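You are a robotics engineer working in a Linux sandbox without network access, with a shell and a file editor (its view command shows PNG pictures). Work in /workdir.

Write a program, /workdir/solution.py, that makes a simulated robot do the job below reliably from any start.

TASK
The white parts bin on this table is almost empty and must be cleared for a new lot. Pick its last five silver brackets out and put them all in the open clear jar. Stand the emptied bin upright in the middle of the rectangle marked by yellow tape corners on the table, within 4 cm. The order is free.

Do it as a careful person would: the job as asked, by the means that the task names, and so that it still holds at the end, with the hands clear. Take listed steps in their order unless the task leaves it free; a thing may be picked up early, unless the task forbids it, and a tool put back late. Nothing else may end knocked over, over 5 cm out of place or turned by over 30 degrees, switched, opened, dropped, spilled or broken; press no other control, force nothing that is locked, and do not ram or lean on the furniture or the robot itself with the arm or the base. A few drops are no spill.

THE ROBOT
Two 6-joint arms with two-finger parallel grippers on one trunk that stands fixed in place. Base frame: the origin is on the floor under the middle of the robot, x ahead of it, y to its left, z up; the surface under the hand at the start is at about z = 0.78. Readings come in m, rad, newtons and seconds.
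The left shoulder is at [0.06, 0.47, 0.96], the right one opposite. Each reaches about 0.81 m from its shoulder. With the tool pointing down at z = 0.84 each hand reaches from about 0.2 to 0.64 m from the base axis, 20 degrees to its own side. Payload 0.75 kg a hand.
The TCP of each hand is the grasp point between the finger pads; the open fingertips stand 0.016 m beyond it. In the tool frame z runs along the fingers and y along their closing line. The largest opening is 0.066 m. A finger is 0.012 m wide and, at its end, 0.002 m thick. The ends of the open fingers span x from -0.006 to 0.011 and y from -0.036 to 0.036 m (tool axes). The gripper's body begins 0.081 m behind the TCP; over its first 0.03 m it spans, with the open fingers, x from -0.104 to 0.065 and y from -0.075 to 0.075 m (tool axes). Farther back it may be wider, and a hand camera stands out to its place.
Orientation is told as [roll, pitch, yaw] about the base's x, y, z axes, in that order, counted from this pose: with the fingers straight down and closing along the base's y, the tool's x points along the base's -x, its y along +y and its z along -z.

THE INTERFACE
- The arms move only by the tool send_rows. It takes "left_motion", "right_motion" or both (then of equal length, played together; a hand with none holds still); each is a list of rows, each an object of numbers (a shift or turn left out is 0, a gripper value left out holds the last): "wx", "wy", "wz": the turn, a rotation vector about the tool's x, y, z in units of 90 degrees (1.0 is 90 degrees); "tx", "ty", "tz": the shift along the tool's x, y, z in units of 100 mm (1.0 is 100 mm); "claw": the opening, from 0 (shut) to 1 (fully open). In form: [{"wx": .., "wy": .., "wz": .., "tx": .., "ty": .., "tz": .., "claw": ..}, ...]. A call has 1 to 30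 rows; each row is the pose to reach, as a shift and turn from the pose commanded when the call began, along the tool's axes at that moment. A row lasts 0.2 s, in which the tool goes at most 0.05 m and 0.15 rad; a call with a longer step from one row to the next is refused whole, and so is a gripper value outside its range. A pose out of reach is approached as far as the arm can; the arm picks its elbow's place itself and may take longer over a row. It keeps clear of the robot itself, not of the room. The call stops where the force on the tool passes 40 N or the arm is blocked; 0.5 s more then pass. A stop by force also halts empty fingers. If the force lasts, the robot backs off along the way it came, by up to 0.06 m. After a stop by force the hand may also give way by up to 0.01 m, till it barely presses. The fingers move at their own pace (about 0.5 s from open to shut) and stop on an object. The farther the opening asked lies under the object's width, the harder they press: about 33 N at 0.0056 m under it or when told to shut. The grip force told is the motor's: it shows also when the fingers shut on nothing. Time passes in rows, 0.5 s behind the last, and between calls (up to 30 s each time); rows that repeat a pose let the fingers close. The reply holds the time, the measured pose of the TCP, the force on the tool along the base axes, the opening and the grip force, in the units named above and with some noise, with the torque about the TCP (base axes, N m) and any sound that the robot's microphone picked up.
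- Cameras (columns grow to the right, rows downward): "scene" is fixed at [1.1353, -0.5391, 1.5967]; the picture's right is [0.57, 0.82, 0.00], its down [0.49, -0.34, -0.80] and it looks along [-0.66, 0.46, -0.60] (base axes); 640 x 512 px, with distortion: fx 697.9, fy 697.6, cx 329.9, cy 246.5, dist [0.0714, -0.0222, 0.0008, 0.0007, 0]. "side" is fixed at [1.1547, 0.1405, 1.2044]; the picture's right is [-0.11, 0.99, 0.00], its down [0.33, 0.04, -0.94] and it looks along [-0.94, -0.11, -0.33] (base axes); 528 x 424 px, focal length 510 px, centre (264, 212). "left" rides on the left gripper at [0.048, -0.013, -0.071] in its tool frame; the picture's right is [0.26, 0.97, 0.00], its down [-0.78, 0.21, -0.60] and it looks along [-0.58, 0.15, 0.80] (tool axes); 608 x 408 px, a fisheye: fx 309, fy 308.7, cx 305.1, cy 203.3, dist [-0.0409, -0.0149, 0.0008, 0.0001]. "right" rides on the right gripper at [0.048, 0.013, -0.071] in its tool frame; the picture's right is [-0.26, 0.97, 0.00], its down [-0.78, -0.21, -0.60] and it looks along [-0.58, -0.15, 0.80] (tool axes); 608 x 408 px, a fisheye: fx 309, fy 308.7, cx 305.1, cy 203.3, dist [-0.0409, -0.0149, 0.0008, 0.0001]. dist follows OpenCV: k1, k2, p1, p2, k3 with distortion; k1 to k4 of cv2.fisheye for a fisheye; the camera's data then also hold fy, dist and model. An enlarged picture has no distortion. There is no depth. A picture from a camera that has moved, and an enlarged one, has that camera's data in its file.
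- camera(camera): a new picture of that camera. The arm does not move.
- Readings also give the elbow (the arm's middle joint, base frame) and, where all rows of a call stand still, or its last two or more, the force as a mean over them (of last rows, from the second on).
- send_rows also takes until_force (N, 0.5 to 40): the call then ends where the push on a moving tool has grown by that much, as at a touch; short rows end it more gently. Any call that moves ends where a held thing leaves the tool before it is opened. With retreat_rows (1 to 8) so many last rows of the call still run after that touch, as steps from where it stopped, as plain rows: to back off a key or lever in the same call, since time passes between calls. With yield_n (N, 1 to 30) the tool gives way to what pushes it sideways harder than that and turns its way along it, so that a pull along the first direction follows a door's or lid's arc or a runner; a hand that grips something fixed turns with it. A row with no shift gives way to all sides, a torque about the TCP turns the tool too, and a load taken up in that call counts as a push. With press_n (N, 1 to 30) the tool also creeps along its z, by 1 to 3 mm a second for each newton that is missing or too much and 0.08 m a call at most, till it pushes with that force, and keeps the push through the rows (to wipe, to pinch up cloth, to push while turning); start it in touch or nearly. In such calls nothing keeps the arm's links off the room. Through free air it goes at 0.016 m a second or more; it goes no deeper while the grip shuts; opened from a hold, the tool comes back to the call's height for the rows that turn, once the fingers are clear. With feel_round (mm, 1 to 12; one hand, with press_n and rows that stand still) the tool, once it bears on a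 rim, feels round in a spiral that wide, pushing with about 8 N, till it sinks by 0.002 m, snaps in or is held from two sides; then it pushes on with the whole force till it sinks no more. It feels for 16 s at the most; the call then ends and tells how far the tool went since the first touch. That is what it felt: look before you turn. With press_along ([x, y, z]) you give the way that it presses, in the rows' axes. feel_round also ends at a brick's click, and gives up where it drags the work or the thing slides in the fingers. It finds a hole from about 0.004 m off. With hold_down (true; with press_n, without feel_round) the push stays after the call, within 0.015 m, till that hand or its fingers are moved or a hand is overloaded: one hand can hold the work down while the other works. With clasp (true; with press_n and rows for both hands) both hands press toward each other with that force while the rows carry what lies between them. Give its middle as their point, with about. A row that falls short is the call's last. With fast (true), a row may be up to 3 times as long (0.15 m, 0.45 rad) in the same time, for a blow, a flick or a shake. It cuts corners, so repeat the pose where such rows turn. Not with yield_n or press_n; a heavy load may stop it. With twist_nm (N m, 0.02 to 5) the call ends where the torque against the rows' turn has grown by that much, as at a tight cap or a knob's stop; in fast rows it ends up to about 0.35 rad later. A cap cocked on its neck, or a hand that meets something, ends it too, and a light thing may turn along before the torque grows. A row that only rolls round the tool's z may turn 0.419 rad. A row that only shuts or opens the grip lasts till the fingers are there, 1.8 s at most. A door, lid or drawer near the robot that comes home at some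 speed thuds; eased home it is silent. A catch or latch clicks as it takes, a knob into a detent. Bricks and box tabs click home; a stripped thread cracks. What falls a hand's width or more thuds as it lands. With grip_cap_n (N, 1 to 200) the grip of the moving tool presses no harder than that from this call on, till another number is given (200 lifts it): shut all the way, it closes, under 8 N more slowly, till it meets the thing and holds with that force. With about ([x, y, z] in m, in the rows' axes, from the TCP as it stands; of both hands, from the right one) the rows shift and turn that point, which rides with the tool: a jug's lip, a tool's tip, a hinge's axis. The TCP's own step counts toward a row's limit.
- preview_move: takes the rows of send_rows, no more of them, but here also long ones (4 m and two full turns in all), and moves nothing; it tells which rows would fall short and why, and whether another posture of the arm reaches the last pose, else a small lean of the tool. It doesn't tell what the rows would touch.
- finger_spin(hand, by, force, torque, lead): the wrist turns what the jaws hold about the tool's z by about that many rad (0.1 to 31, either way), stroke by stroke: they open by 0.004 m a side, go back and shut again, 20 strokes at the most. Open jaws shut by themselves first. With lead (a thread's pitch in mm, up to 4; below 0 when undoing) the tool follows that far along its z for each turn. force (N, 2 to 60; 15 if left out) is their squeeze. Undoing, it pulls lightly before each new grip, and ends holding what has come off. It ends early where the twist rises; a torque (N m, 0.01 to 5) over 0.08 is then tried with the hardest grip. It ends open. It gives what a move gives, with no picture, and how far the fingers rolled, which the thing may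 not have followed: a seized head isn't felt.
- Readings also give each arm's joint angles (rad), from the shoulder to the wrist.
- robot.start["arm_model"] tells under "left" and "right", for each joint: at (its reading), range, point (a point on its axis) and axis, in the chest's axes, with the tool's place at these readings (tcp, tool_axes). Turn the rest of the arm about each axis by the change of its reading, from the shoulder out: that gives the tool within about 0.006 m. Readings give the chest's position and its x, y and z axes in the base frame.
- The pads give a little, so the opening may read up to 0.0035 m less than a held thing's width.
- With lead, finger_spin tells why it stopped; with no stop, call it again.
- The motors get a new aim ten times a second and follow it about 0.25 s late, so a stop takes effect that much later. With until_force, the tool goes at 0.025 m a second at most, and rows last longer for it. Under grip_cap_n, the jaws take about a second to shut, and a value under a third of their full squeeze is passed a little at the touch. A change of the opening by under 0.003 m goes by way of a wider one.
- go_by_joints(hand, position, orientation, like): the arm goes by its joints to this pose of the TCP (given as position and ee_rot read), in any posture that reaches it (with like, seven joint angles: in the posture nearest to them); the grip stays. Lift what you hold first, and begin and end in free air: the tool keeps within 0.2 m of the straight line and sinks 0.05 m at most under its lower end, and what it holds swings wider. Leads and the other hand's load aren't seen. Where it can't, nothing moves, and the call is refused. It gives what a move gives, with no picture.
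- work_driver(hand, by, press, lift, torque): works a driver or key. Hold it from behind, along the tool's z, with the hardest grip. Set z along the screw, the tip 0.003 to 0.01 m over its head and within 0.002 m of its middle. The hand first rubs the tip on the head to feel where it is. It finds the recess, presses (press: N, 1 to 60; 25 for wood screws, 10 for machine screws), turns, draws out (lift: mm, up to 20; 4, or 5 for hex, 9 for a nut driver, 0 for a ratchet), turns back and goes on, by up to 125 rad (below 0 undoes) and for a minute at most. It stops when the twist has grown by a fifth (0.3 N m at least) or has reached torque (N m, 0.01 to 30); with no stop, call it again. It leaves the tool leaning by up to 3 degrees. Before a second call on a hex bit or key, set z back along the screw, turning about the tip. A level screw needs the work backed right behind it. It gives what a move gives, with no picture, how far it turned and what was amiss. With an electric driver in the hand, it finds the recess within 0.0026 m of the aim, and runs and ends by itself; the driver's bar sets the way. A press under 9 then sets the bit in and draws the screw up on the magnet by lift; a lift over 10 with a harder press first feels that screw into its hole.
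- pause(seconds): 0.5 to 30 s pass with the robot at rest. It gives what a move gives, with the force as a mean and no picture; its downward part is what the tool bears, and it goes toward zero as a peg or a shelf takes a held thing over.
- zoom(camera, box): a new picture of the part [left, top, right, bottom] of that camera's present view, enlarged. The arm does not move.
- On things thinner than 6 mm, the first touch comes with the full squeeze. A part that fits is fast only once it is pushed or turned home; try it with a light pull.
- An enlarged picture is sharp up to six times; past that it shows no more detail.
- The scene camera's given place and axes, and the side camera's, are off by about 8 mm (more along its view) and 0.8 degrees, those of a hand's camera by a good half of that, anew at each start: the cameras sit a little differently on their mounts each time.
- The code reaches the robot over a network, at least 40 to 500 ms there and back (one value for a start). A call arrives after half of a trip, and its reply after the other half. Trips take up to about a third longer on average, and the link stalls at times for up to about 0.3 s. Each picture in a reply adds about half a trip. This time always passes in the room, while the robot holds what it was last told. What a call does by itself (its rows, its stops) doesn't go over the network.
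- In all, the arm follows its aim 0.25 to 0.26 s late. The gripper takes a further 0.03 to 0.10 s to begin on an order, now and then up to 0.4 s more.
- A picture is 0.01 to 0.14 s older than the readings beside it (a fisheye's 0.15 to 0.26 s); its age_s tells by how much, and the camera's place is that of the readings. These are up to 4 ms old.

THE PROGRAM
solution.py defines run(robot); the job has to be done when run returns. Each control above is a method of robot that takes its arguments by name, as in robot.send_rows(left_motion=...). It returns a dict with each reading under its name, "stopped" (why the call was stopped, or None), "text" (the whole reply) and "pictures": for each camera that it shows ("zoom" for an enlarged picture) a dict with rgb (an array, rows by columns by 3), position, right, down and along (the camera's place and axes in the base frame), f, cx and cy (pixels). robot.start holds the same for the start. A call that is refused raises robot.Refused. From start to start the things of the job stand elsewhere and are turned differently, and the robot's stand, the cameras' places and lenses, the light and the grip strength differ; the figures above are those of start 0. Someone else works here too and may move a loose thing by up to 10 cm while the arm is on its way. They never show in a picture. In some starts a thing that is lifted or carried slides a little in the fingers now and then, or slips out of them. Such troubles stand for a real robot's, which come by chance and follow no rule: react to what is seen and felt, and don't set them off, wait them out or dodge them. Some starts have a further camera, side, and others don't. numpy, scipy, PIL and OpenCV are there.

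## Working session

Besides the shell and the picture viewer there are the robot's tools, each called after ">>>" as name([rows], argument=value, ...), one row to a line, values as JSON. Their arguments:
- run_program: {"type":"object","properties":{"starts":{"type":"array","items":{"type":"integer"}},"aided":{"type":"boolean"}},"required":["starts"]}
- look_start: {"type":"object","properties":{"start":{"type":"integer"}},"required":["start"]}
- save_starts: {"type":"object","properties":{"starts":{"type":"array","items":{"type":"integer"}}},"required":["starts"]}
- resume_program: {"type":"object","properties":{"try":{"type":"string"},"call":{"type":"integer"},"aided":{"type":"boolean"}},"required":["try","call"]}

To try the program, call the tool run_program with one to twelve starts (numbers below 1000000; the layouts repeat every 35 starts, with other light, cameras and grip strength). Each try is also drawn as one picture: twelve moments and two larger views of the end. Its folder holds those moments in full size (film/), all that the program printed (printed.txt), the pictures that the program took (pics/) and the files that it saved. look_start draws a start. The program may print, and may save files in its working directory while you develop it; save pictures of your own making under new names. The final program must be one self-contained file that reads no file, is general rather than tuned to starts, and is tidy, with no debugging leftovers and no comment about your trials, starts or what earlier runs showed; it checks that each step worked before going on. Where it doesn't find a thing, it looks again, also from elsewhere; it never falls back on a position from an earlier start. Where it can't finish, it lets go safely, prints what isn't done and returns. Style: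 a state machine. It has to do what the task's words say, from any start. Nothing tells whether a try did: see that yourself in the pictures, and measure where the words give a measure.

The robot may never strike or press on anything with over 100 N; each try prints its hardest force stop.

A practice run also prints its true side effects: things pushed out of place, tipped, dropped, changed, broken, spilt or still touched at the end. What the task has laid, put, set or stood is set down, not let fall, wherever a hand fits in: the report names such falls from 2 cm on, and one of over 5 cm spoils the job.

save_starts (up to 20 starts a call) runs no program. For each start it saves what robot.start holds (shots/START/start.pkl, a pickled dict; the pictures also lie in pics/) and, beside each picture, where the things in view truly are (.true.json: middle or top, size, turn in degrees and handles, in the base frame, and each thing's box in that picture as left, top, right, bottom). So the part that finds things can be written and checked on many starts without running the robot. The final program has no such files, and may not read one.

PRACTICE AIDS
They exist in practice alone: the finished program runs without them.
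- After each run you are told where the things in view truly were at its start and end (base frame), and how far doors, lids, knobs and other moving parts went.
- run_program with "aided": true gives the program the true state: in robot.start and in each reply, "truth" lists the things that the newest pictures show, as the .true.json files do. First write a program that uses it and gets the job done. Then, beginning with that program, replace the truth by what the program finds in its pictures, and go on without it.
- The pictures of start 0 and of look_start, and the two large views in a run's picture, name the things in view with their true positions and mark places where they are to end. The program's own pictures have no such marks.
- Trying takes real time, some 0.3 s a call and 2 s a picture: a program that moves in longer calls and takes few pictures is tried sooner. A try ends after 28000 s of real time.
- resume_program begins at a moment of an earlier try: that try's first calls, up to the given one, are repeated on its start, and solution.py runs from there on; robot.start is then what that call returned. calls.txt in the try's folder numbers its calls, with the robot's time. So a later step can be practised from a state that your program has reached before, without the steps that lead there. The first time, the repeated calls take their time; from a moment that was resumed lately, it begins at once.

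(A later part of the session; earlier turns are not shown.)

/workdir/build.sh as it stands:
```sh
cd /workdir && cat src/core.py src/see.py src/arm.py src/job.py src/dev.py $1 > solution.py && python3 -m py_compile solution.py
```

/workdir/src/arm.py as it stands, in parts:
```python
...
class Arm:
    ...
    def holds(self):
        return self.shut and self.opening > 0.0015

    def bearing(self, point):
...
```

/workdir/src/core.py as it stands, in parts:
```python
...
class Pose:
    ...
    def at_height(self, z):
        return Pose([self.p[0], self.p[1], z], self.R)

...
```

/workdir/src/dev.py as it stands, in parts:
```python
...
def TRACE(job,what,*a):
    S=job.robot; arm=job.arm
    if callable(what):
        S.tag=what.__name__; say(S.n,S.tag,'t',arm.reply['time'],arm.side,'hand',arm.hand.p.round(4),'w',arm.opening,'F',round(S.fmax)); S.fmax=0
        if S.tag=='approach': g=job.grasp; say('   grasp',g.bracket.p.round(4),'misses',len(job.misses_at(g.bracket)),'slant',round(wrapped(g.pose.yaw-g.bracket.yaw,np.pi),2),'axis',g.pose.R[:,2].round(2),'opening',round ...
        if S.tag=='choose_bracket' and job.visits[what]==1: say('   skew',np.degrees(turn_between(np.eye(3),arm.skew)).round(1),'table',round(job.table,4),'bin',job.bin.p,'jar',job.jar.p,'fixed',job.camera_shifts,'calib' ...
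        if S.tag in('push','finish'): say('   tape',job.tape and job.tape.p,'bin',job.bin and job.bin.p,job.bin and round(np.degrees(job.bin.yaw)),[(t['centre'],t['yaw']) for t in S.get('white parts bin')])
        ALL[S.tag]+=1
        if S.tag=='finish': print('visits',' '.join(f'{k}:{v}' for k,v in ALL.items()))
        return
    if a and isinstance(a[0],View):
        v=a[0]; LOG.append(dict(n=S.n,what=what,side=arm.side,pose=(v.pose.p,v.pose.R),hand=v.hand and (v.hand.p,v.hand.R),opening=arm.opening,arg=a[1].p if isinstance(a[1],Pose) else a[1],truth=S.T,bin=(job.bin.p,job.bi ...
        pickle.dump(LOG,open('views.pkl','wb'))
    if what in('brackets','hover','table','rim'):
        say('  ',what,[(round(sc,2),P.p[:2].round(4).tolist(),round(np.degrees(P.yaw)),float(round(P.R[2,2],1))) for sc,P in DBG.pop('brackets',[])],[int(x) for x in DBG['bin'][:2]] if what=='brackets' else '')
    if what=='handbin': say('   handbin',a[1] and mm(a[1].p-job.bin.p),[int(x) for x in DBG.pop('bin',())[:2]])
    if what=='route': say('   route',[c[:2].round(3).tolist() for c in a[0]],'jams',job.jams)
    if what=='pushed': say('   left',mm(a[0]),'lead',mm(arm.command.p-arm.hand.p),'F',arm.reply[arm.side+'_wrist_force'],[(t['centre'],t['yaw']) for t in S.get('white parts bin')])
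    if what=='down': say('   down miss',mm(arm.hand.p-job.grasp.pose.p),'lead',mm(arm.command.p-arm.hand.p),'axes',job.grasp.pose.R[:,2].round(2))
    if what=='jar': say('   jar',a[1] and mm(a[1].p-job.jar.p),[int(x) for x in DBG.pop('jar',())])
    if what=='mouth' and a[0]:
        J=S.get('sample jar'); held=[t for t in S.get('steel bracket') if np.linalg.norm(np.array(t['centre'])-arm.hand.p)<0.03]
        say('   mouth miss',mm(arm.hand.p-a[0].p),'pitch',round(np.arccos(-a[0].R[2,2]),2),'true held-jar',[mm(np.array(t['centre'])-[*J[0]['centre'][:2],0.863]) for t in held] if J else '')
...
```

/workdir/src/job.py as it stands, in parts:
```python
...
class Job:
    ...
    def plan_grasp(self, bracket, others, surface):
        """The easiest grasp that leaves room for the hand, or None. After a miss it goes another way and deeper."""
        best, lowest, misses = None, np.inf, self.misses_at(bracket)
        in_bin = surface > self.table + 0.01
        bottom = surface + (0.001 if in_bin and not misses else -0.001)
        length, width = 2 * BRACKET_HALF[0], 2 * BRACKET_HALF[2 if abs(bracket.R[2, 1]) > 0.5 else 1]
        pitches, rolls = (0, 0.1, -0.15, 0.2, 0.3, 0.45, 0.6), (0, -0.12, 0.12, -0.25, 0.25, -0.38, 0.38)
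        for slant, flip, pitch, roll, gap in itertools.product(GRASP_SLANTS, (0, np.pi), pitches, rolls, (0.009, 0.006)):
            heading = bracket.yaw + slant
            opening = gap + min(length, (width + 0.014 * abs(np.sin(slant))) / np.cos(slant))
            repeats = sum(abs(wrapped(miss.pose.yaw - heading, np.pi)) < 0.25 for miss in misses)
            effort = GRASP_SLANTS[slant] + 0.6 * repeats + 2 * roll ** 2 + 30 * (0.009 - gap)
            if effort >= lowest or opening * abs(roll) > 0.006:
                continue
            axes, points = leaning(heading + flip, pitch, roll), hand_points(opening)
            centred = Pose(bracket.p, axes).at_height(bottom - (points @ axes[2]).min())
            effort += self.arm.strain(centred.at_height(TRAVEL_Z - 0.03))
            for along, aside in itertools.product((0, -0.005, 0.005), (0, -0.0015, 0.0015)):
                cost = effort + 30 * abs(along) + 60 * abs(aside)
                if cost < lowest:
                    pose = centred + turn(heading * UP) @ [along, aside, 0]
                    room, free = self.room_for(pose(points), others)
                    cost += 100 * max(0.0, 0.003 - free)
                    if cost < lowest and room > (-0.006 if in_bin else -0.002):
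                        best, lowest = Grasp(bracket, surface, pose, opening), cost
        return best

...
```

```bash
cd /workdir && f(){ sed 's/np.float[0-9]*//g' runs/023_start$1/trace.txt | awk -v a=$2 -v b=$3 '/^[0-9]/{n=$1} n>=a && n<=b' | cut -c1-230; }; f 4 122 137; echo; f 2 130 146; echo; f 8 40 110 | grep -v brackets | head -70
```

```text
124 choose_bracket t 162.4 left hand [ 0.4045 -0.0435  0.9116] w 0.0186 F 14
   brackets [(0.44, [0.3307, 0.1746], -180, 0.0), (0.19, [0.3272, 0.1627], -180, 0.0)] [140, 153]
126 approach t 164.8 left hand [0.3314 0.1465 0.9382] w 0.066 F 16
   grasp [0.3307 0.1746 0.8264] misses 0 slant 1.55 axis [-0.12  0.15 -0.98] opening 0.043 room [1.7, 61.5] true [([0.332, 0.182, 0.827], -4.0, 90)]
   hover [(0.43, [0.3314, 0.1732], -180, 0.0)] 
128 pick t 170.4 left hand [0.3327 0.1739 0.8703] w 0.0431 F 7
   down miss [-0.6, -0.1, -0.1] lead [-2.4, 1.7, -5.7] axes [-0.12  0.15 -0.98]
134 carry t 177.4 left hand [0.3282 0.1772 0.9174] w 0.0075 F 7
   jar [0.6, -0.4, -0.5] [71, 72]
136 release t 180.3 left hand [ 0.4067 -0.0404  0.8984] w 0.0075 F 5
   jar [-0.5, -0.3, -0.6] [61, 61]
   mouth miss [0.4, -0.4, 2.8] pitch 0.38 true held-jar [[-2.0, 3.0, 16.0]]
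   jar [-0.2, 0.5, -0.4] [44, 44]
   mouth miss [0.0, -1.4, 0.1] pitch 0.38 true held-jar [[-2.0, 2.0, -3.0]]

130 choose_bracket t 177.8 left hand [0.4522 0.1577 0.9119] w 0.0149 F 11
   brackets [(0.52, [0.4558, 0.1575], -180, 0.0), (0.17, [0.4327, 0.154], -98, 0.0)] [131, 153]
132 approach t 180.0 left hand [0.4514 0.1481 0.9345] w 0.0659 F 25
   grasp [0.4558 0.1575 0.828 ] misses 1 slant -1.57 axis [-0.12 -0.   -0.99] opening 0.043 room [-0.0, 87.8] true [([0.454, 0.156, 0.827], -4.0, 90)]
   hover [(0.45, [0.4544, 0.1554], -7, 0.0)] 
134 pick t 185.2 left hand [0.4573 0.1539 0.8726] w 0.043 F 9
   down miss [0.7, -0.9, 3.3] lead [-4.8, 2.5, -13.7] axes [-0.12 -0.   -0.99]
142 carry t 193.3 left hand [0.448  0.1568 0.8427] w 0.0073 F 23
   jar [-0.7, -0.1, 0.3] [70, 72]
145 release t 197.5 left hand [ 0.4145 -0.0713  0.8863] w 0.0073 F 10
   jar [0.2, -0.4, 0.4] [63, 64]
   mouth miss [-1.0, 0.9, -2.2] pitch 0.5 true held-jar [[1.0, -2.0, 10.0]]
   jar [0.4, -0.2, -1.9] [50, 50]
   mouth miss [-1.4, 0.1, 1.6] pitch 0.5 true held-jar [[1.0, -3.0, -2.0]]

41 carry t 70.8 left hand [0.3983 0.0559 0.9089] w 0.0134 F 14
   jar [0.2, 0.1, 0.2] [47, 53]
43 release t 74.3 left hand [ 0.4006 -0.1027  0.8895] w 0.0134 F 9
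   jar [-0.7, 0.0, 0.4] [54, 67]
   mouth miss [0.7, -0.8, 2.8] pitch 0.58 true held-jar [[2.0, -3.0, 16.0]]
   jar [0.4, 0.2, -2.5] [45, 56]
   mouth miss [-0.5, -1.2, 2.6] pitch 0.58 true held-jar [[2.0, -3.0, 0.0]]
51 choose_bracket t 84.2 left hand [ 0.3958 -0.1053  0.9154] w 0.0188 F 17
69 approach t 116.5 left hand [0.4033 0.0905 0.9509] w 0.0661 F 22
   grasp [0.4017 0.0214 0.8227] misses 0 slant 0.01 axis [ 0.1  -0.12 -0.99] opening 0.023 room [6.8, 61.1] true [([0.399, 0.022, 0.824], 1.0, 0)]
   hover [(0.63, [0.4003, 0.0228], 0, 1.0)] 
71 pick t 122.8 left hand [0.4033 0.0208 0.8666] w 0.0229 F 9
   down miss [-0.4, 0.7, -1.1] lead [-0.5, -2.4, -4.2] axes [ 0.1  -0.12 -0.99]
78 carry t 133.4 left hand [0.3996 0.024  0.9068] w 0.0137 F 24
   jar None [52, 52]
82 carry t 137.0 left hand [ 0.4004 -0.1009  0.8899] w 0.0137 F 8
   jar [-1.7, -3.3, 0.4] [39, 50]
85 release t 142.6 left hand [ 0.3356 -0.1643  0.8911] w 0.0137 F 14
   jar [-1.3, 2.3, 1.8] [48, 67]
   mouth miss [1.1, -1.8, 2.3] pitch 0.66 true held-jar [[3.0, -2.0, 17.0]]
   jar [1.2, -11.2, -11.9] [44, 58]
   mouth miss [-1.0, 11.4, 2.5] pitch 0.66 true held-jar [[2.0, 0.0, 1.0]]
91 carry t 150.1 left hand [ 0.3305 -0.1665  0.9117] w 0.0137 F 26
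   jar None []
95 carry t 152.8 left hand [ 0.3327 -0.1752  0.8874] w 0.0137 F 10
   jar [-3.8, 0.9, 1.1] [40, 57]
98 release t 156.8 left hand [ 0.3344 -0.1658  0.8821] w 0.0138 F 32
   jar [-0.9, 0.6, -1.0] [53, 72]
   mouth miss [0.3, -0.2, -0.1] pitch 0.7 true held-jar [[2.0, 0.0, 18.0]]
   jar [-0.6, 0.4, -2.2] [51, 71]
   mouth miss [0.8, -1.1, 6.4] pitch 0.7 true held-jar [[2.0, -1.0, 9.0]]
109 choose_bracket t 169.8 left hand [ 0.3323 -0.1676  0.9153] w 0.0184 F 34
```

```bash
cd /workdir && sed -i "s/^MODES=.*/MODES=['jar']/; s/^SEED=0/SEED=1/" hook_moved.py && sh build.sh hook_moved.py && echo ok
```

```text
ok
```

>>> run_program(starts=[1,3,5,10,17,18,20,21], aided=true)

```text
start 1: the program ran to its end; ended at 382 s after 248 calls; force stops 0; side effects: sample jar was pushed out of place; picture: runs/024_start1/film.png
truly, at the start (base frame, m): steel bracket middle [0.398, 0.05, 0.824], turned 0.0 degrees; sample jar middle [0.394, -0.101, 0.821], turned -115.0 degrees; steel bracket middle [0.398, 0.077, 0.824], turned 0.0 degrees; steel bracket middle [0.398, 0.023, 0.824], turned 0.0 degrees; steel bracket middle [0.442, 0.068, 0.824], turned 0.0 degrees; steel bracket middle [0.442, 0.032, 0.824], turned 0.0 degrees; white parts bin middle [0.42, 0.05, 0.813], turned -90.0 degrees; yellow tape marks top [0.578, -0.03, 0.78], turned -90.0 degrees; jar lid middle [0.4, -0.2, 0.787], turned -90.0 degrees; rusty bracket middle [0.65, 0.265, 0.784], turned -127.0 degrees
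truly, at the end (base frame, m): steel bracket middle [0.481, -0.136, 0.788], turned -71.0 degrees; sample jar middle [0.489, -0.122, 0.821], turned -128.0 degrees; steel bracket middle [0.504, -0.135, 0.788], turned 42.0 degrees; steel bracket middle [0.478, -0.1, 0.791], turned 25.0 degrees; steel bracket middle [0.478, -0.117, 0.79], turned -8.0 degrees; steel bracket middle [0.49, -0.107, 0.791], turned -20.0 degrees; white parts bin middle [0.57, -0.008, 0.813], turned -90.0 degrees; yellow tape marks top [0.578, -0.03, 0.78], turned -90.0 degrees; jar lid middle [0.4, -0.2, 0.787], turned -90.0 degrees
truly, parts that move: lamp button slides from 0 (shut) to 2 (open) mm: -0 at the start, -0 to -0 on the way, -0 at the end; left cupboard right door turns from 0 (shut) to 100 (open) degrees: 0 at the start, 0 to 0 on the way, 0 at the end
  mode jar
  jar shoved [ 0.092 -0.021  0.   ] [([0.489, -0.123, 0.821], 0)]
  MOVED 157 pick tcp [0.427 0.078 0.916] bracket [0.436, 0.066, 0.892] -1/11 d66
visits next_chore:4 prepare:3 survey:4 choose_bracket:8 approach:6 pick:6 carry:7 release:5 put_back:1 plan_push:7 push:6 finish:1

start 3: the program ran to its end; ended at 327 s after 192 calls; force stops 0; side effects: sample jar was pushed out of place; picture: runs/024_start3/film.png
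truly, at the start (base frame, m): steel bracket middle [0.398, 0.05, 0.824], turned 0.0 degrees; sample jar middle [0.395, -0.095, 0.821], turned 76.0 degrees; steel bracket middle [0.398, 0.077, 0.824], turned 0.0 degrees; steel bracket middle [0.398, 0.023, 0.824], turned 0.0 degrees; steel bracket middle [0.442, 0.068, 0.824], turned 0.0 degrees; steel bracket middle [0.442, 0.032, 0.824], turned 0.0 degrees; white parts bin middle [0.42, 0.05, 0.813], turned -90.0 degrees; yellow tape marks top [0.578, -0.03, 0.78], turned -90.0 degrees; jar lid middle [0.4, -0.2, 0.787], turned -90.0 degrees; rusty bracket middle [0.65, 0.265, 0.784], turned -127.0 degrees
truly, at the end (base frame, m): steel bracket middle [0.35, -0.153, 0.789], turned -52.0 degrees; sample jar middle [0.34, -0.163, 0.821], turned 77.0 degrees; steel bracket middle [0.344, -0.177, 0.789], turned -50.0 degrees; steel bracket middle [0.33, -0.149, 0.791], turned 69.0 degrees; steel bracket middle [0.351, -0.171, 0.792], turned -50.0 degrees; steel bracket middle [0.347, -0.173, 0.794], turned -50.0 degrees; white parts bin middle [0.573, -0.031, 0.813], turned -90.0 degrees; yellow tape marks top [0.578, -0.03, 0.78], turned -90.0 degrees; jar lid middle [0.4, -0.2, 0.787], turned -90.0 degrees
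truly, parts that move: lamp button slides from 0 (shut) to 2 (open) mm: -0 at the start, -0 to -0 on the way, -0 at the end; index button slides from 0 (shut) to 3 (open) mm: -0 at the start, -0 to -0 on the way, -0 at the end
  mode jar
  MOVED 21 pick tcp [0.405 0.08  0.836] bracket [0.399, 0.047, 0.824] 1/0 d3; bracket [0.399, 0.019, 0.824] 0/0 d4; bracket [0.443, 0.029, 0.824] 1/0 d3; bin [0.421, 0.046, 0.813] -90/0 d4
  jar shoved [-0.056 -0.069  0.   ] [([0.34, -0.163, 0.821], 0)]
visits next_chore:3 prepare:2 survey:2 choose_bracket:6 approach:5 pick:5 carry:6 release:5 plan_push:4 push:3 finish:1

start 5: the program ran to its end; ended at 272 s after 184 calls; force stops 0; side effects: sample jar was pushed out of place; picture: runs/024_start5/film.png
truly, at the start (base frame, m): steel bracket middle [0.398, 0.1, 0.824], turned 0.0 degrees; sample jar middle [0.405, -0.031, 0.821], turned 67.0 degrees; steel bracket middle [0.398, 0.127, 0.824], turned 0.0 degrees; steel bracket middle [0.398, 0.073, 0.824], turned 0.0 degrees; steel bracket middle [0.442, 0.118, 0.824], turned 0.0 degrees; steel bracket middle [0.442, 0.082, 0.824], turned 0.0 degrees; white parts bin middle [0.42, 0.1, 0.813], turned -90.0 degrees; yellow tape marks top [0.578, 0.02, 0.78], turned -90.0 degrees; jar lid middle [0.4, -0.15, 0.787], turned -90.0 degrees
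truly, at the end (base frame, m): steel bracket middle [0.334, -0.07, 0.788], turned -63.0 degrees; sample jar middle [0.332, -0.064, 0.821], turned 75.0 degrees; steel bracket middle [0.329, -0.061, 0.791], turned -61.0 degrees; steel bracket middle [0.324, -0.051, 0.792], turned -58.0 degrees; steel bracket middle [0.342, -0.085, 0.808], turned 120.0 degrees; steel bracket middle [0.324, -0.054, 0.801], turned -57.0 degrees; white parts bin middle [0.574, 0.024, 0.813], turned -87.0 degrees; yellow tape marks top [0.578, 0.02, 0.78], turned -90.0 degrees; jar lid middle [0.4, -0.15, 0.787], turned -90.0 degrees
truly, parts that move: lamp button slides from 0 (shut) to 2 (open) mm: -0 at the start, -0 to -0 on the way, -0 at the end; index button slides from 0 (shut) to 3 (open) mm: -0 at the start, -0 to -0 on the way, -0 at the end
  mode jar
  jar shoved [-0.072 -0.029  0.   ] [([0.332, -0.064, 0.821], 0)]
visits next_chore:3 prepare:2 survey:2 choose_bracket:6 approach:5 pick:5 carry:6 release:5 plan_push:4 push:3 finish:1

start 10: the program ran to its end; ended at 240 s after 185 calls; force stops 0; side effects: sample jar was pushed out of place; picture: runs/024_start10/film.png
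truly, at the start (base frame, m): steel bracket middle [0.398, 0.1, 0.824], turned 0.0 degrees; sample jar middle [0.407, -0.032, 0.821], turned 103.0 degrees; steel bracket middle [0.398, 0.127, 0.824], turned 0.0 degrees; steel bracket middle [0.398, 0.073, 0.824], turned 0.0 degrees; steel bracket middle [0.442, 0.118, 0.824], turned 0.0 degrees; steel bracket middle [0.442, 0.082, 0.824], turned 0.0 degrees; white parts bin middle [0.42, 0.1, 0.813], turned -90.0 degrees; yellow tape marks top [0.578, 0.02, 0.78], turned -90.0 degrees; jar lid middle [0.4, -0.15, 0.787], turned -90.0 degrees
truly, at the end (base frame, m): steel bracket middle [0.478, -0.09, 0.789], turned -4.0 degrees; sample jar middle [0.465, -0.084, 0.821], turned 101.0 degrees; steel bracket middle [0.47, -0.079, 0.794], turned -32.0 degrees; steel bracket middle [0.485, -0.075, 0.796], turned -69.0 degrees; steel bracket middle [0.453, -0.093, 0.789], turned 1.0 degrees; steel bracket middle [0.474, -0.074, 0.789], turned -170.0 degrees; white parts bin middle [0.574, 0.019, 0.813], turned -90.0 degrees; yellow tape marks top [0.578, 0.02, 0.78], turned -90.0 degrees; jar lid middle [0.4, -0.15, 0.787], turned -90.0 degrees
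truly, parts that move: left cupboard right door turns from 0 (shut) to 100 (open) degrees: 0 at the start, 0 to 0 on the way, 0 at the end; index button slides from 0 (shut) to 3 (open) mm: -0 at the start, -0 to -0 on the way, -0 at the end
  mode jar
  jar shoved [ 0.057 -0.057  0.   ] [([0.464, -0.085, 0.821], 0)]
visits next_chore:3 prepare:2 survey:2 choose_bracket:6 approach:5 pick:5 carry:6 release:5 plan_push:4 push:3 finish:1

start 17: the program ran to its end; ended at 387 s after 260 calls; force stops 0; side effects: sample jar was pushed out of place; picture: runs/024_start17/film.png
truly, at the start (base frame, m): steel bracket middle [0.398, 0.05, 0.824], turned 0.0 degrees; sample jar middle [0.404, -0.099, 0.821], turned -122.0 degrees; steel bracket middle [0.398, 0.077, 0.824], turned 0.0 degrees; steel bracket middle [0.398, 0.023, 0.824], turned 0.0 degrees; steel bracket middle [0.442, 0.068, 0.824], turned 0.0 degrees; steel bracket middle [0.442, 0.032, 0.824], turned 0.0 degrees; white parts bin middle [0.42, 0.05, 0.813], turned -90.0 degrees; yellow tape marks top [0.578, -0.03, 0.78], turned -90.0 degrees; jar lid middle [0.4, -0.2, 0.787], turned -90.0 degrees
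truly, at the end (base frame, m): steel bracket middle [0.47, -0.133, 0.79], turned 38.0 degrees; sample jar middle [0.466, -0.134, 0.821], turned -116.0 degrees; steel bracket middle [0.468, -0.133, 0.799], turned 40.0 degrees; steel bracket middle [0.471, -0.131, 0.788], turned 41.0 degrees; steel bracket middle [0.454, -0.141, 0.8], turned 41.0 degrees; steel bracket middle [0.455, -0.145, 0.791], turned 38.0 degrees; white parts bin middle [0.572, -0.017, 0.813], turned -90.0 degrees; yellow tape marks top [0.578, -0.03, 0.78], turned -90.0 degrees; jar lid middle [0.4, -0.2, 0.787], turned -90.0 degrees
truly, parts that move: lamp button slides from 0 (shut) to 2 (open) mm: -0 at the start, -0 to -0 on the way, -0 at the end
  mode jar
  jar shoved [ 0.067 -0.037  0.   ] [([0.466, -0.134, 0.821], 0)]
  MOVED 46 survey tcp [0.4   0.056 0.925] bracket [0.396, 0.053, 0.824] 0/0 d3
  MOVED 91 pick tcp [0.438 0.026 0.846] bracket [0.445, 0.038, 0.824] -4/22 d9
  MOVED 92 pick tcp [0.439 0.026 0.846] bracket [0.445, 0.041, 0.825] -3/24 d3
  MOVED 126 pick tcp [0.433 0.06  0.844] bracket [0.443, 0.074, 0.824] 0/0 d8
  MOVED 183 pick tcp [0.426 0.068 0.84 ] bracket [0.448, 0.078, 0.825] -2/0 d6
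visits next_chore:4 prepare:3 survey:4 choose_bracket:12 approach:10 pick:10 carry:7 put_back:1 release:5 note_miss:4 plan_push:3 push:2 finish:1

start 18: the program ran to its end; ended at 284 s after 185 calls; force stops 0; side effects: sample jar was pushed out of place; picture: runs/024_start18/film.png
truly, at the start (base frame, m): steel bracket middle [0.398, 0.05, 0.824], turned 0.0 degrees; sample jar middle [0.399, -0.085, 0.821], turned -123.0 degrees; steel bracket middle [0.398, 0.077, 0.824], turned 0.0 degrees; steel bracket middle [0.398, 0.023, 0.824], turned 0.0 degrees; steel bracket middle [0.442, 0.068, 0.824], turned 0.0 degrees; steel bracket middle [0.442, 0.032, 0.824], turned 0.0 degrees; white parts bin middle [0.42, 0.05, 0.813], turned -90.0 degrees; yellow tape marks top [0.578, -0.03, 0.78], turned -90.0 degrees; jar lid middle [0.4, -0.2, 0.787], turned -90.0 degrees
truly, at the end (base frame, m): steel bracket middle [0.345, -0.156, 0.788], turned -35.0 degrees; sample jar middle [0.356, -0.143, 0.821], turned -132.0 degrees; steel bracket middle [0.364, -0.126, 0.788], turned -39.0 degrees; steel bracket middle [0.368, -0.149, 0.788], turned -18.0 degrees; steel bracket middle [0.364, -0.15, 0.79], turned -27.0 degrees; steel bracket middle [0.336, -0.149, 0.792], turned -70.0 degrees; white parts bin middle [0.574, -0.028, 0.813], turned -89.0 degrees; jar lid middle [0.4, -0.2, 0.787], turned -90.0 degrees
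truly, parts that move: lamp button slides from 0 (shut) to 2 (open) mm: -0 at the start, -0 to -0 on the way, -0 at the end
  mode jar
  jar shoved [-0.044 -0.057  0.   ] [([0.356, -0.143, 0.821], 0)]
visits next_chore:3 prepare:2 survey:2 choose_bracket:6 approach:5 pick:5 carry:6 release:5 plan_push:4 push:3 finish:1

start 20: the program ran to its end; ended at 316 s after 240 calls; force stops 1, the hardest at 40 N; side effects: sample jar was pushed out of place; picture: runs/024_start20/film.png
truly, at the start (base frame, m): steel bracket middle [0.398, 0.05, 0.824], turned 0.0 degrees; sample jar middle [0.395, -0.108, 0.821], turned 76.0 degrees; steel bracket middle [0.398, 0.077, 0.824], turned 0.0 degrees; steel bracket middle [0.398, 0.023, 0.824], turned 0.0 degrees; steel bracket middle [0.442, 0.068, 0.824], turned 0.0 degrees; steel bracket middle [0.442, 0.032, 0.824], turned 0.0 degrees; white parts bin middle [0.42, 0.05, 0.813], turned -90.0 degrees; yellow tape marks top [0.578, -0.03, 0.78], turned -90.0 degrees; jar lid middle [0.4, -0.2, 0.787], turned -90.0 degrees
truly, at the end (base frame, m): steel bracket middle [0.41, -0.096, 0.785], turned 90.0 degrees; sample jar middle [0.461, -0.152, 0.821], turned 72.0 degrees; steel bracket middle [0.464, -0.166, 0.788], turned 122.0 degrees; steel bracket middle [0.476, -0.15, 0.789], turned 7.0 degrees; steel bracket middle [0.454, -0.161, 0.79], turned 49.0 degrees; steel bracket middle [0.446, -0.147, 0.789], turned 41.0 degrees; white parts bin middle [0.575, -0.017, 0.813], turned -90.0 degrees; yellow tape marks top [0.578, -0.03, 0.78], turned -90.0 degrees; jar lid middle [0.4, -0.2, 0.787], turned -90.0 degrees
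truly, parts that move: lamp head turns from -30 (shut) to 45 (open) degrees: 45 at the start, 45 to 45 on the way, 45 at the end; lamp button slides from 0 (shut) to 2 (open) mm: -0 at the start, -0 to -0 on the way, -0 at the end
  mode jar
  jar shoved [ 0.066 -0.046  0.   ] [([0.461, -0.152, 0.821], 0)]
  MOVED 70 survey tcp [0.396 0.051 0.925] bracket [0.397, 0.053, 0.824] 0/0 d3
  !! 116 carry tcp [ 0.426 -0.052  0.935] ['heard: thud', 'stopped in row 6 (right hand): the held thing left the tool; the commanded pose is now the measured one']
  MOVED 146 pick tcp [0.431 0.068 0.839] bracket [0.439, 0.089, 0.826] 3/13 d9
  !! 190 pick tcp [ 0.415 -0.042  0.795] ['stopped in row 1 (right hand): the force on the tool passed its limit at 40 N (the readings are from after the']
  MOVED 191 pick tcp [ 0.414 -0.043  0.928] bracket [0.414, -0.055, 0.785] 106/156 d8
visits next_chore:4 prepare:3 survey:4 choose_bracket:10 approach:8 pick:8 carry:9 release:5 put_back:1 note_loss:1 note_miss:1 search_table:1 plan_push:3 push:2 finish:1

start 21: the program ran to its end; ended at 226 s after 179 calls; force stops 0; side effects: sample jar was pushed out of place; picture: runs/024_start21/film.png
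truly, at the start (base frame, m): steel bracket middle [0.398, 0.05, 0.824], turned 0.0 degrees; sample jar middle [0.4, -0.08, 0.821], turned 2.0 degrees; steel bracket middle [0.398, 0.077, 0.824], turned 0.0 degrees; steel bracket middle [0.398, 0.023, 0.824], turned 0.0 degrees; steel bracket middle [0.442, 0.068, 0.824], turned 0.0 degrees; steel bracket middle [0.442, 0.032, 0.824], turned 0.0 degrees; white parts bin middle [0.42, 0.05, 0.813], turned -90.0 degrees; yellow tape marks top [0.578, -0.03, 0.78], turned -90.0 degrees; jar lid middle [0.4, -0.2, 0.787], turned -90.0 degrees; rusty bracket middle [0.65, 0.265, 0.784], turned -127.0 degrees; pocket tray middle [0.582, 0.43, 0.784], turned -90.0 degrees; black bracket middle [0.705, 0.315, 0.784], turned -65.0 degrees
truly, at the end (base frame, m): steel bracket middle [0.335, -0.161, 0.79], turned -81.0 degrees; sample jar middle [0.335, -0.147, 0.821], turned 4.0 degrees; steel bracket middle [0.345, -0.153, 0.788], turned 176.0 degrees; steel bracket middle [0.319, -0.145, 0.789], turned -77.0 degrees; steel bracket middle [0.351, -0.153, 0.8], turned -104.0 degrees; steel bracket middle [0.314, -0.151, 0.797], turned -81.0 degrees; white parts bin middle [0.568, -0.022, 0.813], turned -91.0 degrees; yellow tape marks top [0.578, -0.03, 0.78], turned -90.0 degrees; jar lid middle [0.4, -0.2, 0.787], turned -90.0 degrees
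truly, parts that move: lamp button slides from 0 (shut) to 2 (open) mm: -0 at the start, -0 to -0 on the way, -0 at the end
  mode jar
  jar shoved [-0.061 -0.065  0.   ] [([0.337, -0.148, 0.821], 0)]
visits next_chore:3 prepare:2 survey:2 choose_bracket:6 approach:5 pick:5 carry:6 release:5 plan_push:3 push:2 finish:1
```

```bash
cd /workdir && f(){ sed 's/np.float[0-9]*//g' runs/024_start$1/trace.txt | awk -v a=$2 -v b=$3 '/^[0-9]/{n=$1} n>=a && n<=b' | cut -c1-250; }; f 20 72 215; echo; f 17 50 130 | grep -v "^   jar\|mouth"
```

```text
78 choose_bracket t 104.9 left hand [0.2318 0.2976 1.0385] w 0.0655 F 24
78 next_chore t 104.9 left hand [0.2318 0.2976 1.0385] w 0.0655 F 0
78 prepare t 66.6 right hand [ 0.231  -0.298   1.0388] w 0.0249 F 0
78 survey t 66.6 right hand [ 0.231  -0.298   1.0388] w 0.0249 F 0
85 choose_bracket t 113.3 right hand [ 0.2318 -0.299   1.0391] w 0.0659 F 22
   skew [ 0.5  1.1 -0.6] table 0.7781 bin [0.4193 0.0544 0.7781] jar [ 0.4627 -0.1503  0.7784] fixed {'scene': array([0.0062, 0.0058, 0.0119]), 'side': array([-0.002 , -0.0061,  0.0053])} calib True [-1.1, -0.8, -4.5]
   brackets [(0.72, [0.397, 0.0272], 0, 1.0), (0.71, [0.3963, 0.0573], 0, 1.0), (0.56, [0.4404, 0.0363], 0, 1.0), (0.51, [0.4404, 0.0727], 0, 1.0), (0.21, [0.4586, 0.0139], -180, 0.9)] [128, 153]
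87 approach t 117.5 right hand [0.3935 0.0009 0.9316] w 0.0659 F 22
   grasp [0.397  0.0272 0.8224] misses 0 slant 0.0 axis [ 0.43  0.   -0.9 ] opening 0.023 room [3.3, 81.5] true [([0.398, 0.023, 0.824], 0.0, 0)]
   hover [(0.64, [0.3942, 0.0265], 0, 1.0)] 
89 pick t 122.8 right hand [0.3978 0.028  0.868 ] w 0.023 F 5
   down miss [-0.2, -0.4, 0.2] lead [-2.8, -1.3, -7.3] axes [ 0.43  0.   -0.9 ]
95 carry t 129.8 right hand [0.3904 0.0227 0.908 ] w 0.0137 F 8
   jar [-1.3, 0.4, -0.4] [57, 58]
97 release t 132.5 right hand [ 0.4632 -0.1485  0.8914] w 0.0137 F 5
   jar [-0.4, -0.7, -1.7] [45, 50]
   mouth miss [0.6, 0.7, 0.0] pitch 0.1 true held-jar [[3.0, 2.0, 10.0]]
   jar [0.2, 0.0, -1.4] [45, 45]
   mouth miss [-0.3, -0.0, 2.8] pitch 0.1 true held-jar [[2.0, 2.0, -4.0]]
105 choose_bracket t 140.2 right hand [ 0.4624 -0.1485  0.9131] w 0.0188 F 9
   brackets [(0.7, [0.3959, 0.0572], 0, 1.0), (0.57, [0.44, 0.0362], 0, 1.0), (0.5, [0.44, 0.0726], 0, 1.0), (0.19, [0.4582, 0.0145], -180, 0.9)] [125, 153]
107 approach t 142.4 right hand [0.391  0.0019 0.9316] w 0.0654 F 21
   grasp [0.3959 0.0572 0.8218] misses 0 slant -0.08 axis [ 0.3   0.24 -0.93] opening 0.023 room [6.6, 72.1] true [([0.397, 0.053, 0.824], 0.0, 0)]
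   hover [(0.62, [0.3952, 0.0565], 0, 1.0)] 
109 pick t 147.7 right hand [0.3982 0.0584 0.8699] w 0.023 F 8
   down miss [-0.5, 0.7, 0.2] lead [-1.7, -2.2, -7.8] axes [ 0.3   0.24 -0.93]
115 carry t 154.5 right hand [0.3914 0.0536 0.9068] w 0.0134 F 8
116 note_loss t 156.2 right hand [ 0.4267 -0.0511  0.9186] w 0.0 F 19
116 choose_bracket t 156.2 right hand [ 0.4267 -0.0511  0.9186] w 0.0 F 0
   brackets [(0.53, [0.4398, 0.0361], 0, 1.0), (0.48, [0.4398, 0.0718], 0, 1.0), (0.21, [0.4573, 0.0137], -180, 0.9)] [128, 154]
118 approach t 158.2 right hand [0.3929 0.0046 0.9276] w 0.066 F 18
   grasp [0.4398 0.0361 0.8217] misses 0 slant -0.08 axis [ 0.3   0.24 -0.93] opening 0.023 room [4.3, 54.5] true [([0.441, 0.032, 0.824], 0.0, 0)]
   hover [(0.56, [0.4405, 0.0354], 0, 1.0)] 
120 pick t 163.2 right hand [0.4421 0.0414 0.8685] w 0.0231 F 8
   down miss [0.1, -0.4, 0.3] lead [-0.5, -7.6, -5.5] axes [ 0.3   0.24 -0.93]
126 carry t 170.2 right hand [0.438  0.0302 0.9042] w 0.0133 F 8
   jar [0.1, 0.8, -0.3] [54, 60]
128 release t 172.8 right hand [ 0.4623 -0.143   0.8866] w 0.0133 F 8
   jar [-0.1, -1.1, -0.6] [46, 51]
   mouth miss [0.0, 1.6, 2.2] pitch 0.1 true held-jar [[1.0, 1.0, 11.0]]
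   jar [-0.1, -0.0, -0.6] [44, 44]
   mouth miss [0.1, 0.2, 1.2] pitch 0.1 true held-jar [[1.0, 0.0, -6.0]]
136 choose_bracket t 179.9 right hand [ 0.4633 -0.1453  0.909 ] w 0.0186 F 14
   brackets [(0.5, [0.44, 0.0727], 0, 1.0), (0.22, [0.4575, 0.0139], -180, 0.9)] [130, 154]
138 approach t 182.1 right hand [0.3918 0.0047 0.9275] w 0.0659 F 19
   grasp [0.44   0.0727 0.8219] misses 0 slant -0.17 axis [ 0.56  0.2  -0.8 ] opening 0.023 room [5.8, 84.2] true [([0.441, 0.068, 0.824], 0.0, 0)]
   hover [(0.54, [0.4386, 0.0713], 0, 1.0)] 
140 pick t 186.8 right hand [0.4428 0.0783 0.8702] w 0.0231 F 9
   down miss [-0.2, 0.2, 0.6] lead [-1.8, -7.2, -5.4] axes [ 0.56  0.2  -0.8 ]
146 note_miss t 193.5 right hand [0.438  0.0717 0.8249] w 0.0227 F 10
148 choose_bracket t 195.9 right hand [0.4382 0.0737 0.9027] w 0.0229 F 15
   brackets [(0.5, [0.4382, 0.0924], 7, 1.0), (0.18, [0.3885, 0.014], -172, 1.0)] [130, 148]
150 approach t 198.7 right hand [0.3917 0.0086 0.9102] w 0.0657 F 20
   grasp [0.4382 0.0924 0.8216] misses 0 slant -0.17 axis [ 0.53  0.28 -0.8 ] opening 0.02 room [0.1, 108.0] true [([0.439, 0.088, 0.824], 6.0, 0)]
   hover [(0.52, [0.4382, 0.091], 7, 1.0)] 
152 pick t 203.3 right hand [0.4406 0.0961 0.8688] w 0.0199 F 9
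   down miss [1.9, -0.6, 0.6] lead [-4.5, -6.6, -7.1] axes [ 0.53  0.28 -0.8 ]
160 carry t 211.8 right hand [0.435  0.0844 0.9019] w 0.0134 F 13
   jar [0.2, 0.9, -0.1] [52, 58]
162 release t 214.7 right hand [ 0.4623 -0.1444  0.8854] w 0.0134 F 9
   jar [0.2, -0.5, 0.3] [49, 49]
   mouth miss [-0.1, 0.4, -0.0] pitch 0.1 true held-jar [[-3.0, -3.0, 8.0]]
   jar [-0.1, -0.1, 0.3] [43, 43]
   mouth miss [-0.4, -0.2, 0.9] pitch 0.1 true held-jar [[-3.0, -3.0, -6.0]]
171 choose_bracket t 222.5 right hand [ 0.4635 -0.1454  0.9093] w 0.0186 F 14
   brackets [(0.19, [0.4574, 0.0132], -180, 0.9)] [135, 153]
   rim [] 
   brackets [(0.18, [0.3855, 0.0139], -172, 1.0)] [138, 152]
   rim [] 
   brackets [(0.18, [0.4571, 0.0135], -180, 0.9)] [143, 153]
   rim [] 
   brackets [(0.22, [0.3983, 0.0141], -172, 0.0)] [137, 140]
   rim [] 
179 search_table t 231.6 right hand [0.3328 0.0179 0.9754] w 0.0661 F 23
   table [(0.35, [0.419, -0.0455], -82, 1.0), (0.17, [0.3917, -0.0259], 15, 1.0)] 
181 approach t 234.4 right hand [ 0.3972 -0.0596  0.899 ] w 0.0661 F 6
   grasp [ 0.419  -0.0455  0.7794] misses 0 slant 0.0 axis [ 0.12  0.02 -0.99] opening 0.023 room [9.2, 6.5] true [([0.419, -0.047, 0.784], 92.0, 180)]
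   hover [(0.35, [0.4183, -0.0448], -90, 1.0)] 
184 pick t 241.2 right hand [ 0.4228 -0.0394  0.8207] w 0.0233 F 9
   down miss [-0.1, 0.2, 4.0] lead [-2.3, -9.0, -13.5] axes [ 0.12  0.02 -0.99]
191 carry t 248.8 right hand [ 0.4164 -0.0455  0.9119] w 0.0142 F 21
   jar [-0.5, -0.5, 2.9] [60, 60]
193 release t 251.8 right hand [ 0.4626 -0.1474  0.8895] w 0.0142 F 7
   jar [-0.4, -0.5, -0.4] [50, 50]
   mouth miss [0.4, 1.4, 0.7] pitch 0.1 true held-jar []
   jar [0.3, 0.1, -0.3] [45, 45]
   mouth miss [-0.3, -0.7, 2.4] pitch 0.1 true held-jar []
201 choose_bracket t 259.1 right hand [ 0.4618 -0.1493  0.9138] w 0.0193 F 9
   brackets [(0.21, [0.4576, 0.0136], -180, 0.9)] [134, 153]
203 next_chore t 261.3 right hand [0.3923 0.0018 0.9303] w 0.066 F 7
203 prepare t 104.9 left hand [0.2318 0.2976 1.0385] w 0.0655 F 0
204 survey t 104.9 left hand [0.2318 0.2976 1.0385] w 0.0655 F 11
212 plan_push t 272.8 left hand [0.2332 0.2982 1.0369] w 0.0655 F 25
   route [[0.42, 0.046], [0.42, -0.014], [0.57, -0.036]] jams 0
214 push t 272.8 left hand [0.2332 0.2982 1.0369] w 0.0655 F 0
   tape [ 0.58   -0.036   0.7788] bin [0.4198 0.0455 0.7785] 0 [([0.419, 0.05, 0.813], -90.0)]
   handbin [0.5, 2.9, -2.1] [119, 122]
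   left 45.8 lead [-0.2, -4.1, 0.6] F [-14.8, 14.8, 2.5] [([0.42, 0.033, 0.813], -90.0)]
   left 5.8 lead [-0.2, -4.1, 1.5] F [-15.5, 16.2, 0.9] [([0.42, -0.007, 0.813], -90.0)]
   left -0.1 lead [-0.2, -4.0, 1.8] F [-14.8, 17.1, 1.6] [([0.42, -0.013, 0.813], -90.0)]

54 choose_bracket t 84.9 left hand [0.2321 0.2976 1.0386] w 0.0661 F 23
54 next_chore t 84.9 left hand [0.2321 0.2976 1.0386] w 0.0661 F 0
54 prepare t 40.4 right hand [ 0.2323 -0.2988  1.0396] w 0.0244 F 0
54 survey t 40.4 right hand [ 0.2323 -0.2988  1.0396] w 0.0244 F 0
61 choose_bracket t 95.2 right hand [ 0.2309 -0.2974  1.0394] w 0.0655 F 17
   skew [-0.4 -1.5 -0.2] table 0.7829 bin [0.4201 0.0501 0.7829] jar [ 0.4675 -0.1331  0.7848] fixed {'scene': array([0.0044, 0.0089, 0.0168]), 'side': array([-0.0036, -0.0013,  0.0127])} calib True [3.4, 0.6, -1.3]
   brackets [(0.52, [0.3976, 0.0228], 0, 1.0), (0.46, [0.4417, 0.0319], 0, 1.0), (0.35, [0.3955, 0.0529], 0, 1.0), (0.34, [0.3955, 0.0802], -7, 1.0), (0.32, [0.4417, 0.0697], -7, 1.0)] [130, 155]
63 approach t 100.5 right hand [ 0.3958 -0.0004  0.9417] w 0.0655 F 22
   grasp [0.3976 0.0228 0.8277] misses 0 slant 0.0 axis [ 0.3   0.   -0.96] opening 0.023 room [4.5, 66.6] true [([0.398, 0.022, 0.824], 0.0, 0)]
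   hover [(0.69, [0.3941, 0.0228], 0, 1.0)] 
65 pick t 106.6 right hand [0.3994 0.0256 0.8722] w 0.0238 F 7
   down miss [-0.2, 0.5, -2.2] lead [-1.9, -2.8, -2.0] axes [ 0.3   0.   -0.96]
73 carry t 116.8 right hand [0.391  0.0189 0.9099] w 0.0137 F 27
75 release t 119.5 right hand [ 0.4675 -0.1303  0.8906] w 0.0137 F 13
83 choose_bracket t 128.5 right hand [ 0.4679 -0.1319  0.9107] w 0.0187 F 12
   brackets [(0.46, [0.4415, 0.0314], 0, 1.0), (0.39, [0.3953, 0.0524], 0, 1.0), (0.32, [0.3974, 0.0811], 172, 0.9), (0.32, [0.4415, 0.0685], -7, 1.0), (0.22, [0.4555, 0.0097], -180, 1.0)] [129, 154]
85 approach t 130.9 right hand [ 0.3943 -0.0017  0.9332] w 0.0657 F 16
   grasp [0.4415 0.0314 0.8278] misses 0 slant -0.08 axis [ 0.3   0.24 -0.93] opening 0.023 room [4.8, 42.9] true [([0.442, 0.03, 0.824], 0.0, 0)]
   hover [(0.71, [0.4401, 0.03], 0, 1.0)] 
87 pick t 136.9 right hand [0.4425 0.0329 0.876 ] w 0.0226 F 8
   down miss [-0.0, -0.1, 1.2] lead [-0.9, -1.3, -7.0] axes [ 0.3   0.24 -0.93]
92 note_miss t 144.1 right hand [0.4405 0.0298 0.8302] w 0.023 F 8
94 choose_bracket t 146.8 right hand [0.4401 0.0272 0.9064] w 0.023 F 9
   brackets [(0.38, [0.3951, 0.0516], 0, 1.0), (0.36, [0.4441, 0.0425], -7, 0.9), (0.35, [0.3965, 0.0775], 0, 1.0), (0.34, [0.4413, 0.0684], -7, 1.0), (0.21, [0.4581, 0.0089], 172, 0.9)] [129, 152]
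96 approach t 149.5 right hand [ 0.3955 -0.0006  0.9216] w 0.0658 F 14
   grasp [0.3951 0.0516 0.8276] misses 0 slant -0.08 axis [ 0.3   0.24 -0.93] opening 0.023 room [4.9, 60.1] true [([0.396, 0.052, 0.824], 0.0, 0)]
   hover [(0.69, [0.3944, 0.0516], 0, 1.0)] 
98 pick t 155.3 right hand [0.3957 0.0535 0.8765] w 0.0229 F 7
   down miss [-1.0, -0.4, -0.8] lead [3.0, -2.3, -5.3] axes [ 0.3   0.24 -0.93]
105 carry t 164.3 right hand [0.3936 0.0471 0.906 ] w 0.0136 F 23
107 release t 167.3 right hand [ 0.4652 -0.1302  0.8862] w 0.0136 F 13
117 choose_bracket t 178.0 right hand [ 0.4667 -0.1319  0.9109] w 0.0187 F 12
   brackets [(0.36, [0.4433, 0.0429], 0, 0.9), (0.34, [0.4398, 0.0667], 0, 1.0), (0.3, [0.3957, 0.0793], -7, 1.0), (0.2, [0.4461, 0.0891], -165, 0.0)] [131, 153]
119 approach t 180.1 right hand [ 0.394  -0.0034  0.9337] w 0.0661 F 15
   grasp [0.4398 0.0667 0.8277] misses 0 slant -0.17 axis [ 0.56  0.2  -0.8 ] opening 0.023 room [5.8, 69.6] true [([0.442, 0.066, 0.824], 0.0, 0)]
   hover [(0.62, [0.4398, 0.0646], -180, 0.9)] 
121 pick t 185.7 right hand [0.4409 0.0675 0.8779] w 0.0229 F 8
   down miss [-0.7, 0.2, 0.1] lead [1.0, -3.4, -7.4] axes [ 0.56  0.2  -0.8 ]
127 note_miss t 193.9 right hand [0.4392 0.0644 0.8295] w 0.0228 F 7
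129 choose_bracket t 196.6 right hand [0.4386 0.0616 0.9034] w 0.0228 F 8
   brackets [(0.36, [0.3964, 0.0776], 0, 1.0), (0.36, [0.4426, 0.0762], -7, 1.0), (0.32, [0.4447, 0.0419], 0, 0.9), (0.19, [0.4552, 0.0097], -180, 1.0)] [130, 152]
```

```bash
cd /workdir && python3 - <<'E'
p='src/arm.py'; s=open(p).read()
s=s.replace('''        return self.shut and self.opening > 0.0015
''','''        return self.shut and self.opening > 0.0015 and self.reply[self.side + "_grip_force"] > 5
''')
open(p,'w').write(s)
p='src/job.py'; s=open(p).read()
s=s.replace("at_height(bottom - (points @ axes[2]).min())","at_height(bottom - 0.006 * abs(roll) - (points @ axes[2]).min())")
open(p,'w').write(s)
p='src/dev.py'; s=open(p).read()
s=s.replace("'w',arm.opening,","'w',arm.opening,'g',arm.reply[arm.side+'_grip_force'],")
open(p,'w').write(s)
E
head -30 runs/024_start20/calls.txt | tail -8; ls runs/024_start20; grep -h "grasp" runs/019_*/trace.txt runs/023_start{0,7}/trace.txt | sed 's/.*slant/slant/; s/room.*//' | sort | uniq -c | sort -rn | head -30
cat > hook_right.py <<'E'
def HOOK(job):
    job.agenda=[(job.choose_bracket,'right')]
E
sh build.sh hook_right.py
```

```text
23 33.6 s camera
24 33.8 s camera
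25 34.7 s send_rows
26 34.7 s camera
27 35.9 s send_rows
28 36.7 s send_rows
29 36.8 s camera
30 37.9 s send_rows
calls.txt
film
film.png
pics
printed.txt
solution.py
trace.txt
views.pkl
     10 slant 0.0 axis [ 0.  0. -1.] opening 0.023 
      1 slant 0.0 axis [ 0.2   0.   -0.98] opening 0.023 
      1 slant 0.0 axis [ 0.1  0.  -1. ] opening 0.023 
      1    grasp [0.4492 0.0769 0.8257] misses 0 axis [ 0.2   0.   -0.98] opening 0.023 
      1    grasp [0.4484 0.0413 0.8255] misses 0 axis [ 0.2  -0.12 -0.97] opening 0.023 
      1    grasp [0.4442 0.0619 0.823 ] misses 0 axis [ 0.1  -0.12 -0.99] opening 0.023 
      1    grasp [0.444  0.0288 0.8231] misses 0 axis [ 0.2  -0.12 -0.97] opening 0.023 
      1    grasp [0.4439 0.0671 0.8231] misses 0 axis [ 0.2   0.   -0.98] opening 0.023 
      1    grasp [0.4439 0.0255 0.823 ] misses 0 axis [ 0.3  -0.11 -0.95] opening 0.023 
      1    grasp [0.4406 0.085  0.8257] misses 0 axis [ 0.1  0.  -1. ] opening 0.023 
      1    grasp [0.4399 0.1188 0.8258] misses 0 axis [ 0.  0. -1.] opening 0.023 
      1    grasp [0.4063 0.0871 0.8257] misses 0 axis [ 0.  0. -1.] opening 0.023 
      1    grasp [0.4052 0.0602 0.8259] misses 0 axis [ 0.1  0.  -1. ] opening 0.023 
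      1    grasp [0.4045 0.0335 0.8258] misses 0 axis [ 0.1  -0.12 -0.99] opening 0.023 
      1    grasp [0.401  0.0694 0.8229] misses 0 axis [ 0.1  0.  -1. ] opening 0.023 
      1    grasp [0.4008 0.0756 0.823 ] misses 0 axis [ 0.  0. -1.] opening 0.023 
      1    grasp [0.4004 0.0426 0.8229] misses 0 axis [ 0.2   0.   -0.98] opening 0.023 
      1    grasp [0.4001 0.0487 0.8231] misses 0 axis [ 0.1  0.  -1. ] opening 0.023 
      1    grasp [0.4    0.0164 0.823 ] misses 0 axis [ 0.2  -0.12 -0.97] opening 0.023 
      1    grasp [0.3997 0.021  0.8231] misses 0 axis [ 0.1  -0.12 -0.99] opening 0.023 
      1    grasp [0.3972 0.1048 0.8258] misses 0 axis [ 0.  0. -1.] opening 0.023 
      1    grasp [0.3968 0.1289 0.8258] misses 0 axis [ 0.  0. -1.] opening 0.023 
      1    grasp [0.3961 0.0747 0.8258] misses 0 axis [ 0.  0. -1.] opening 0.023 
```

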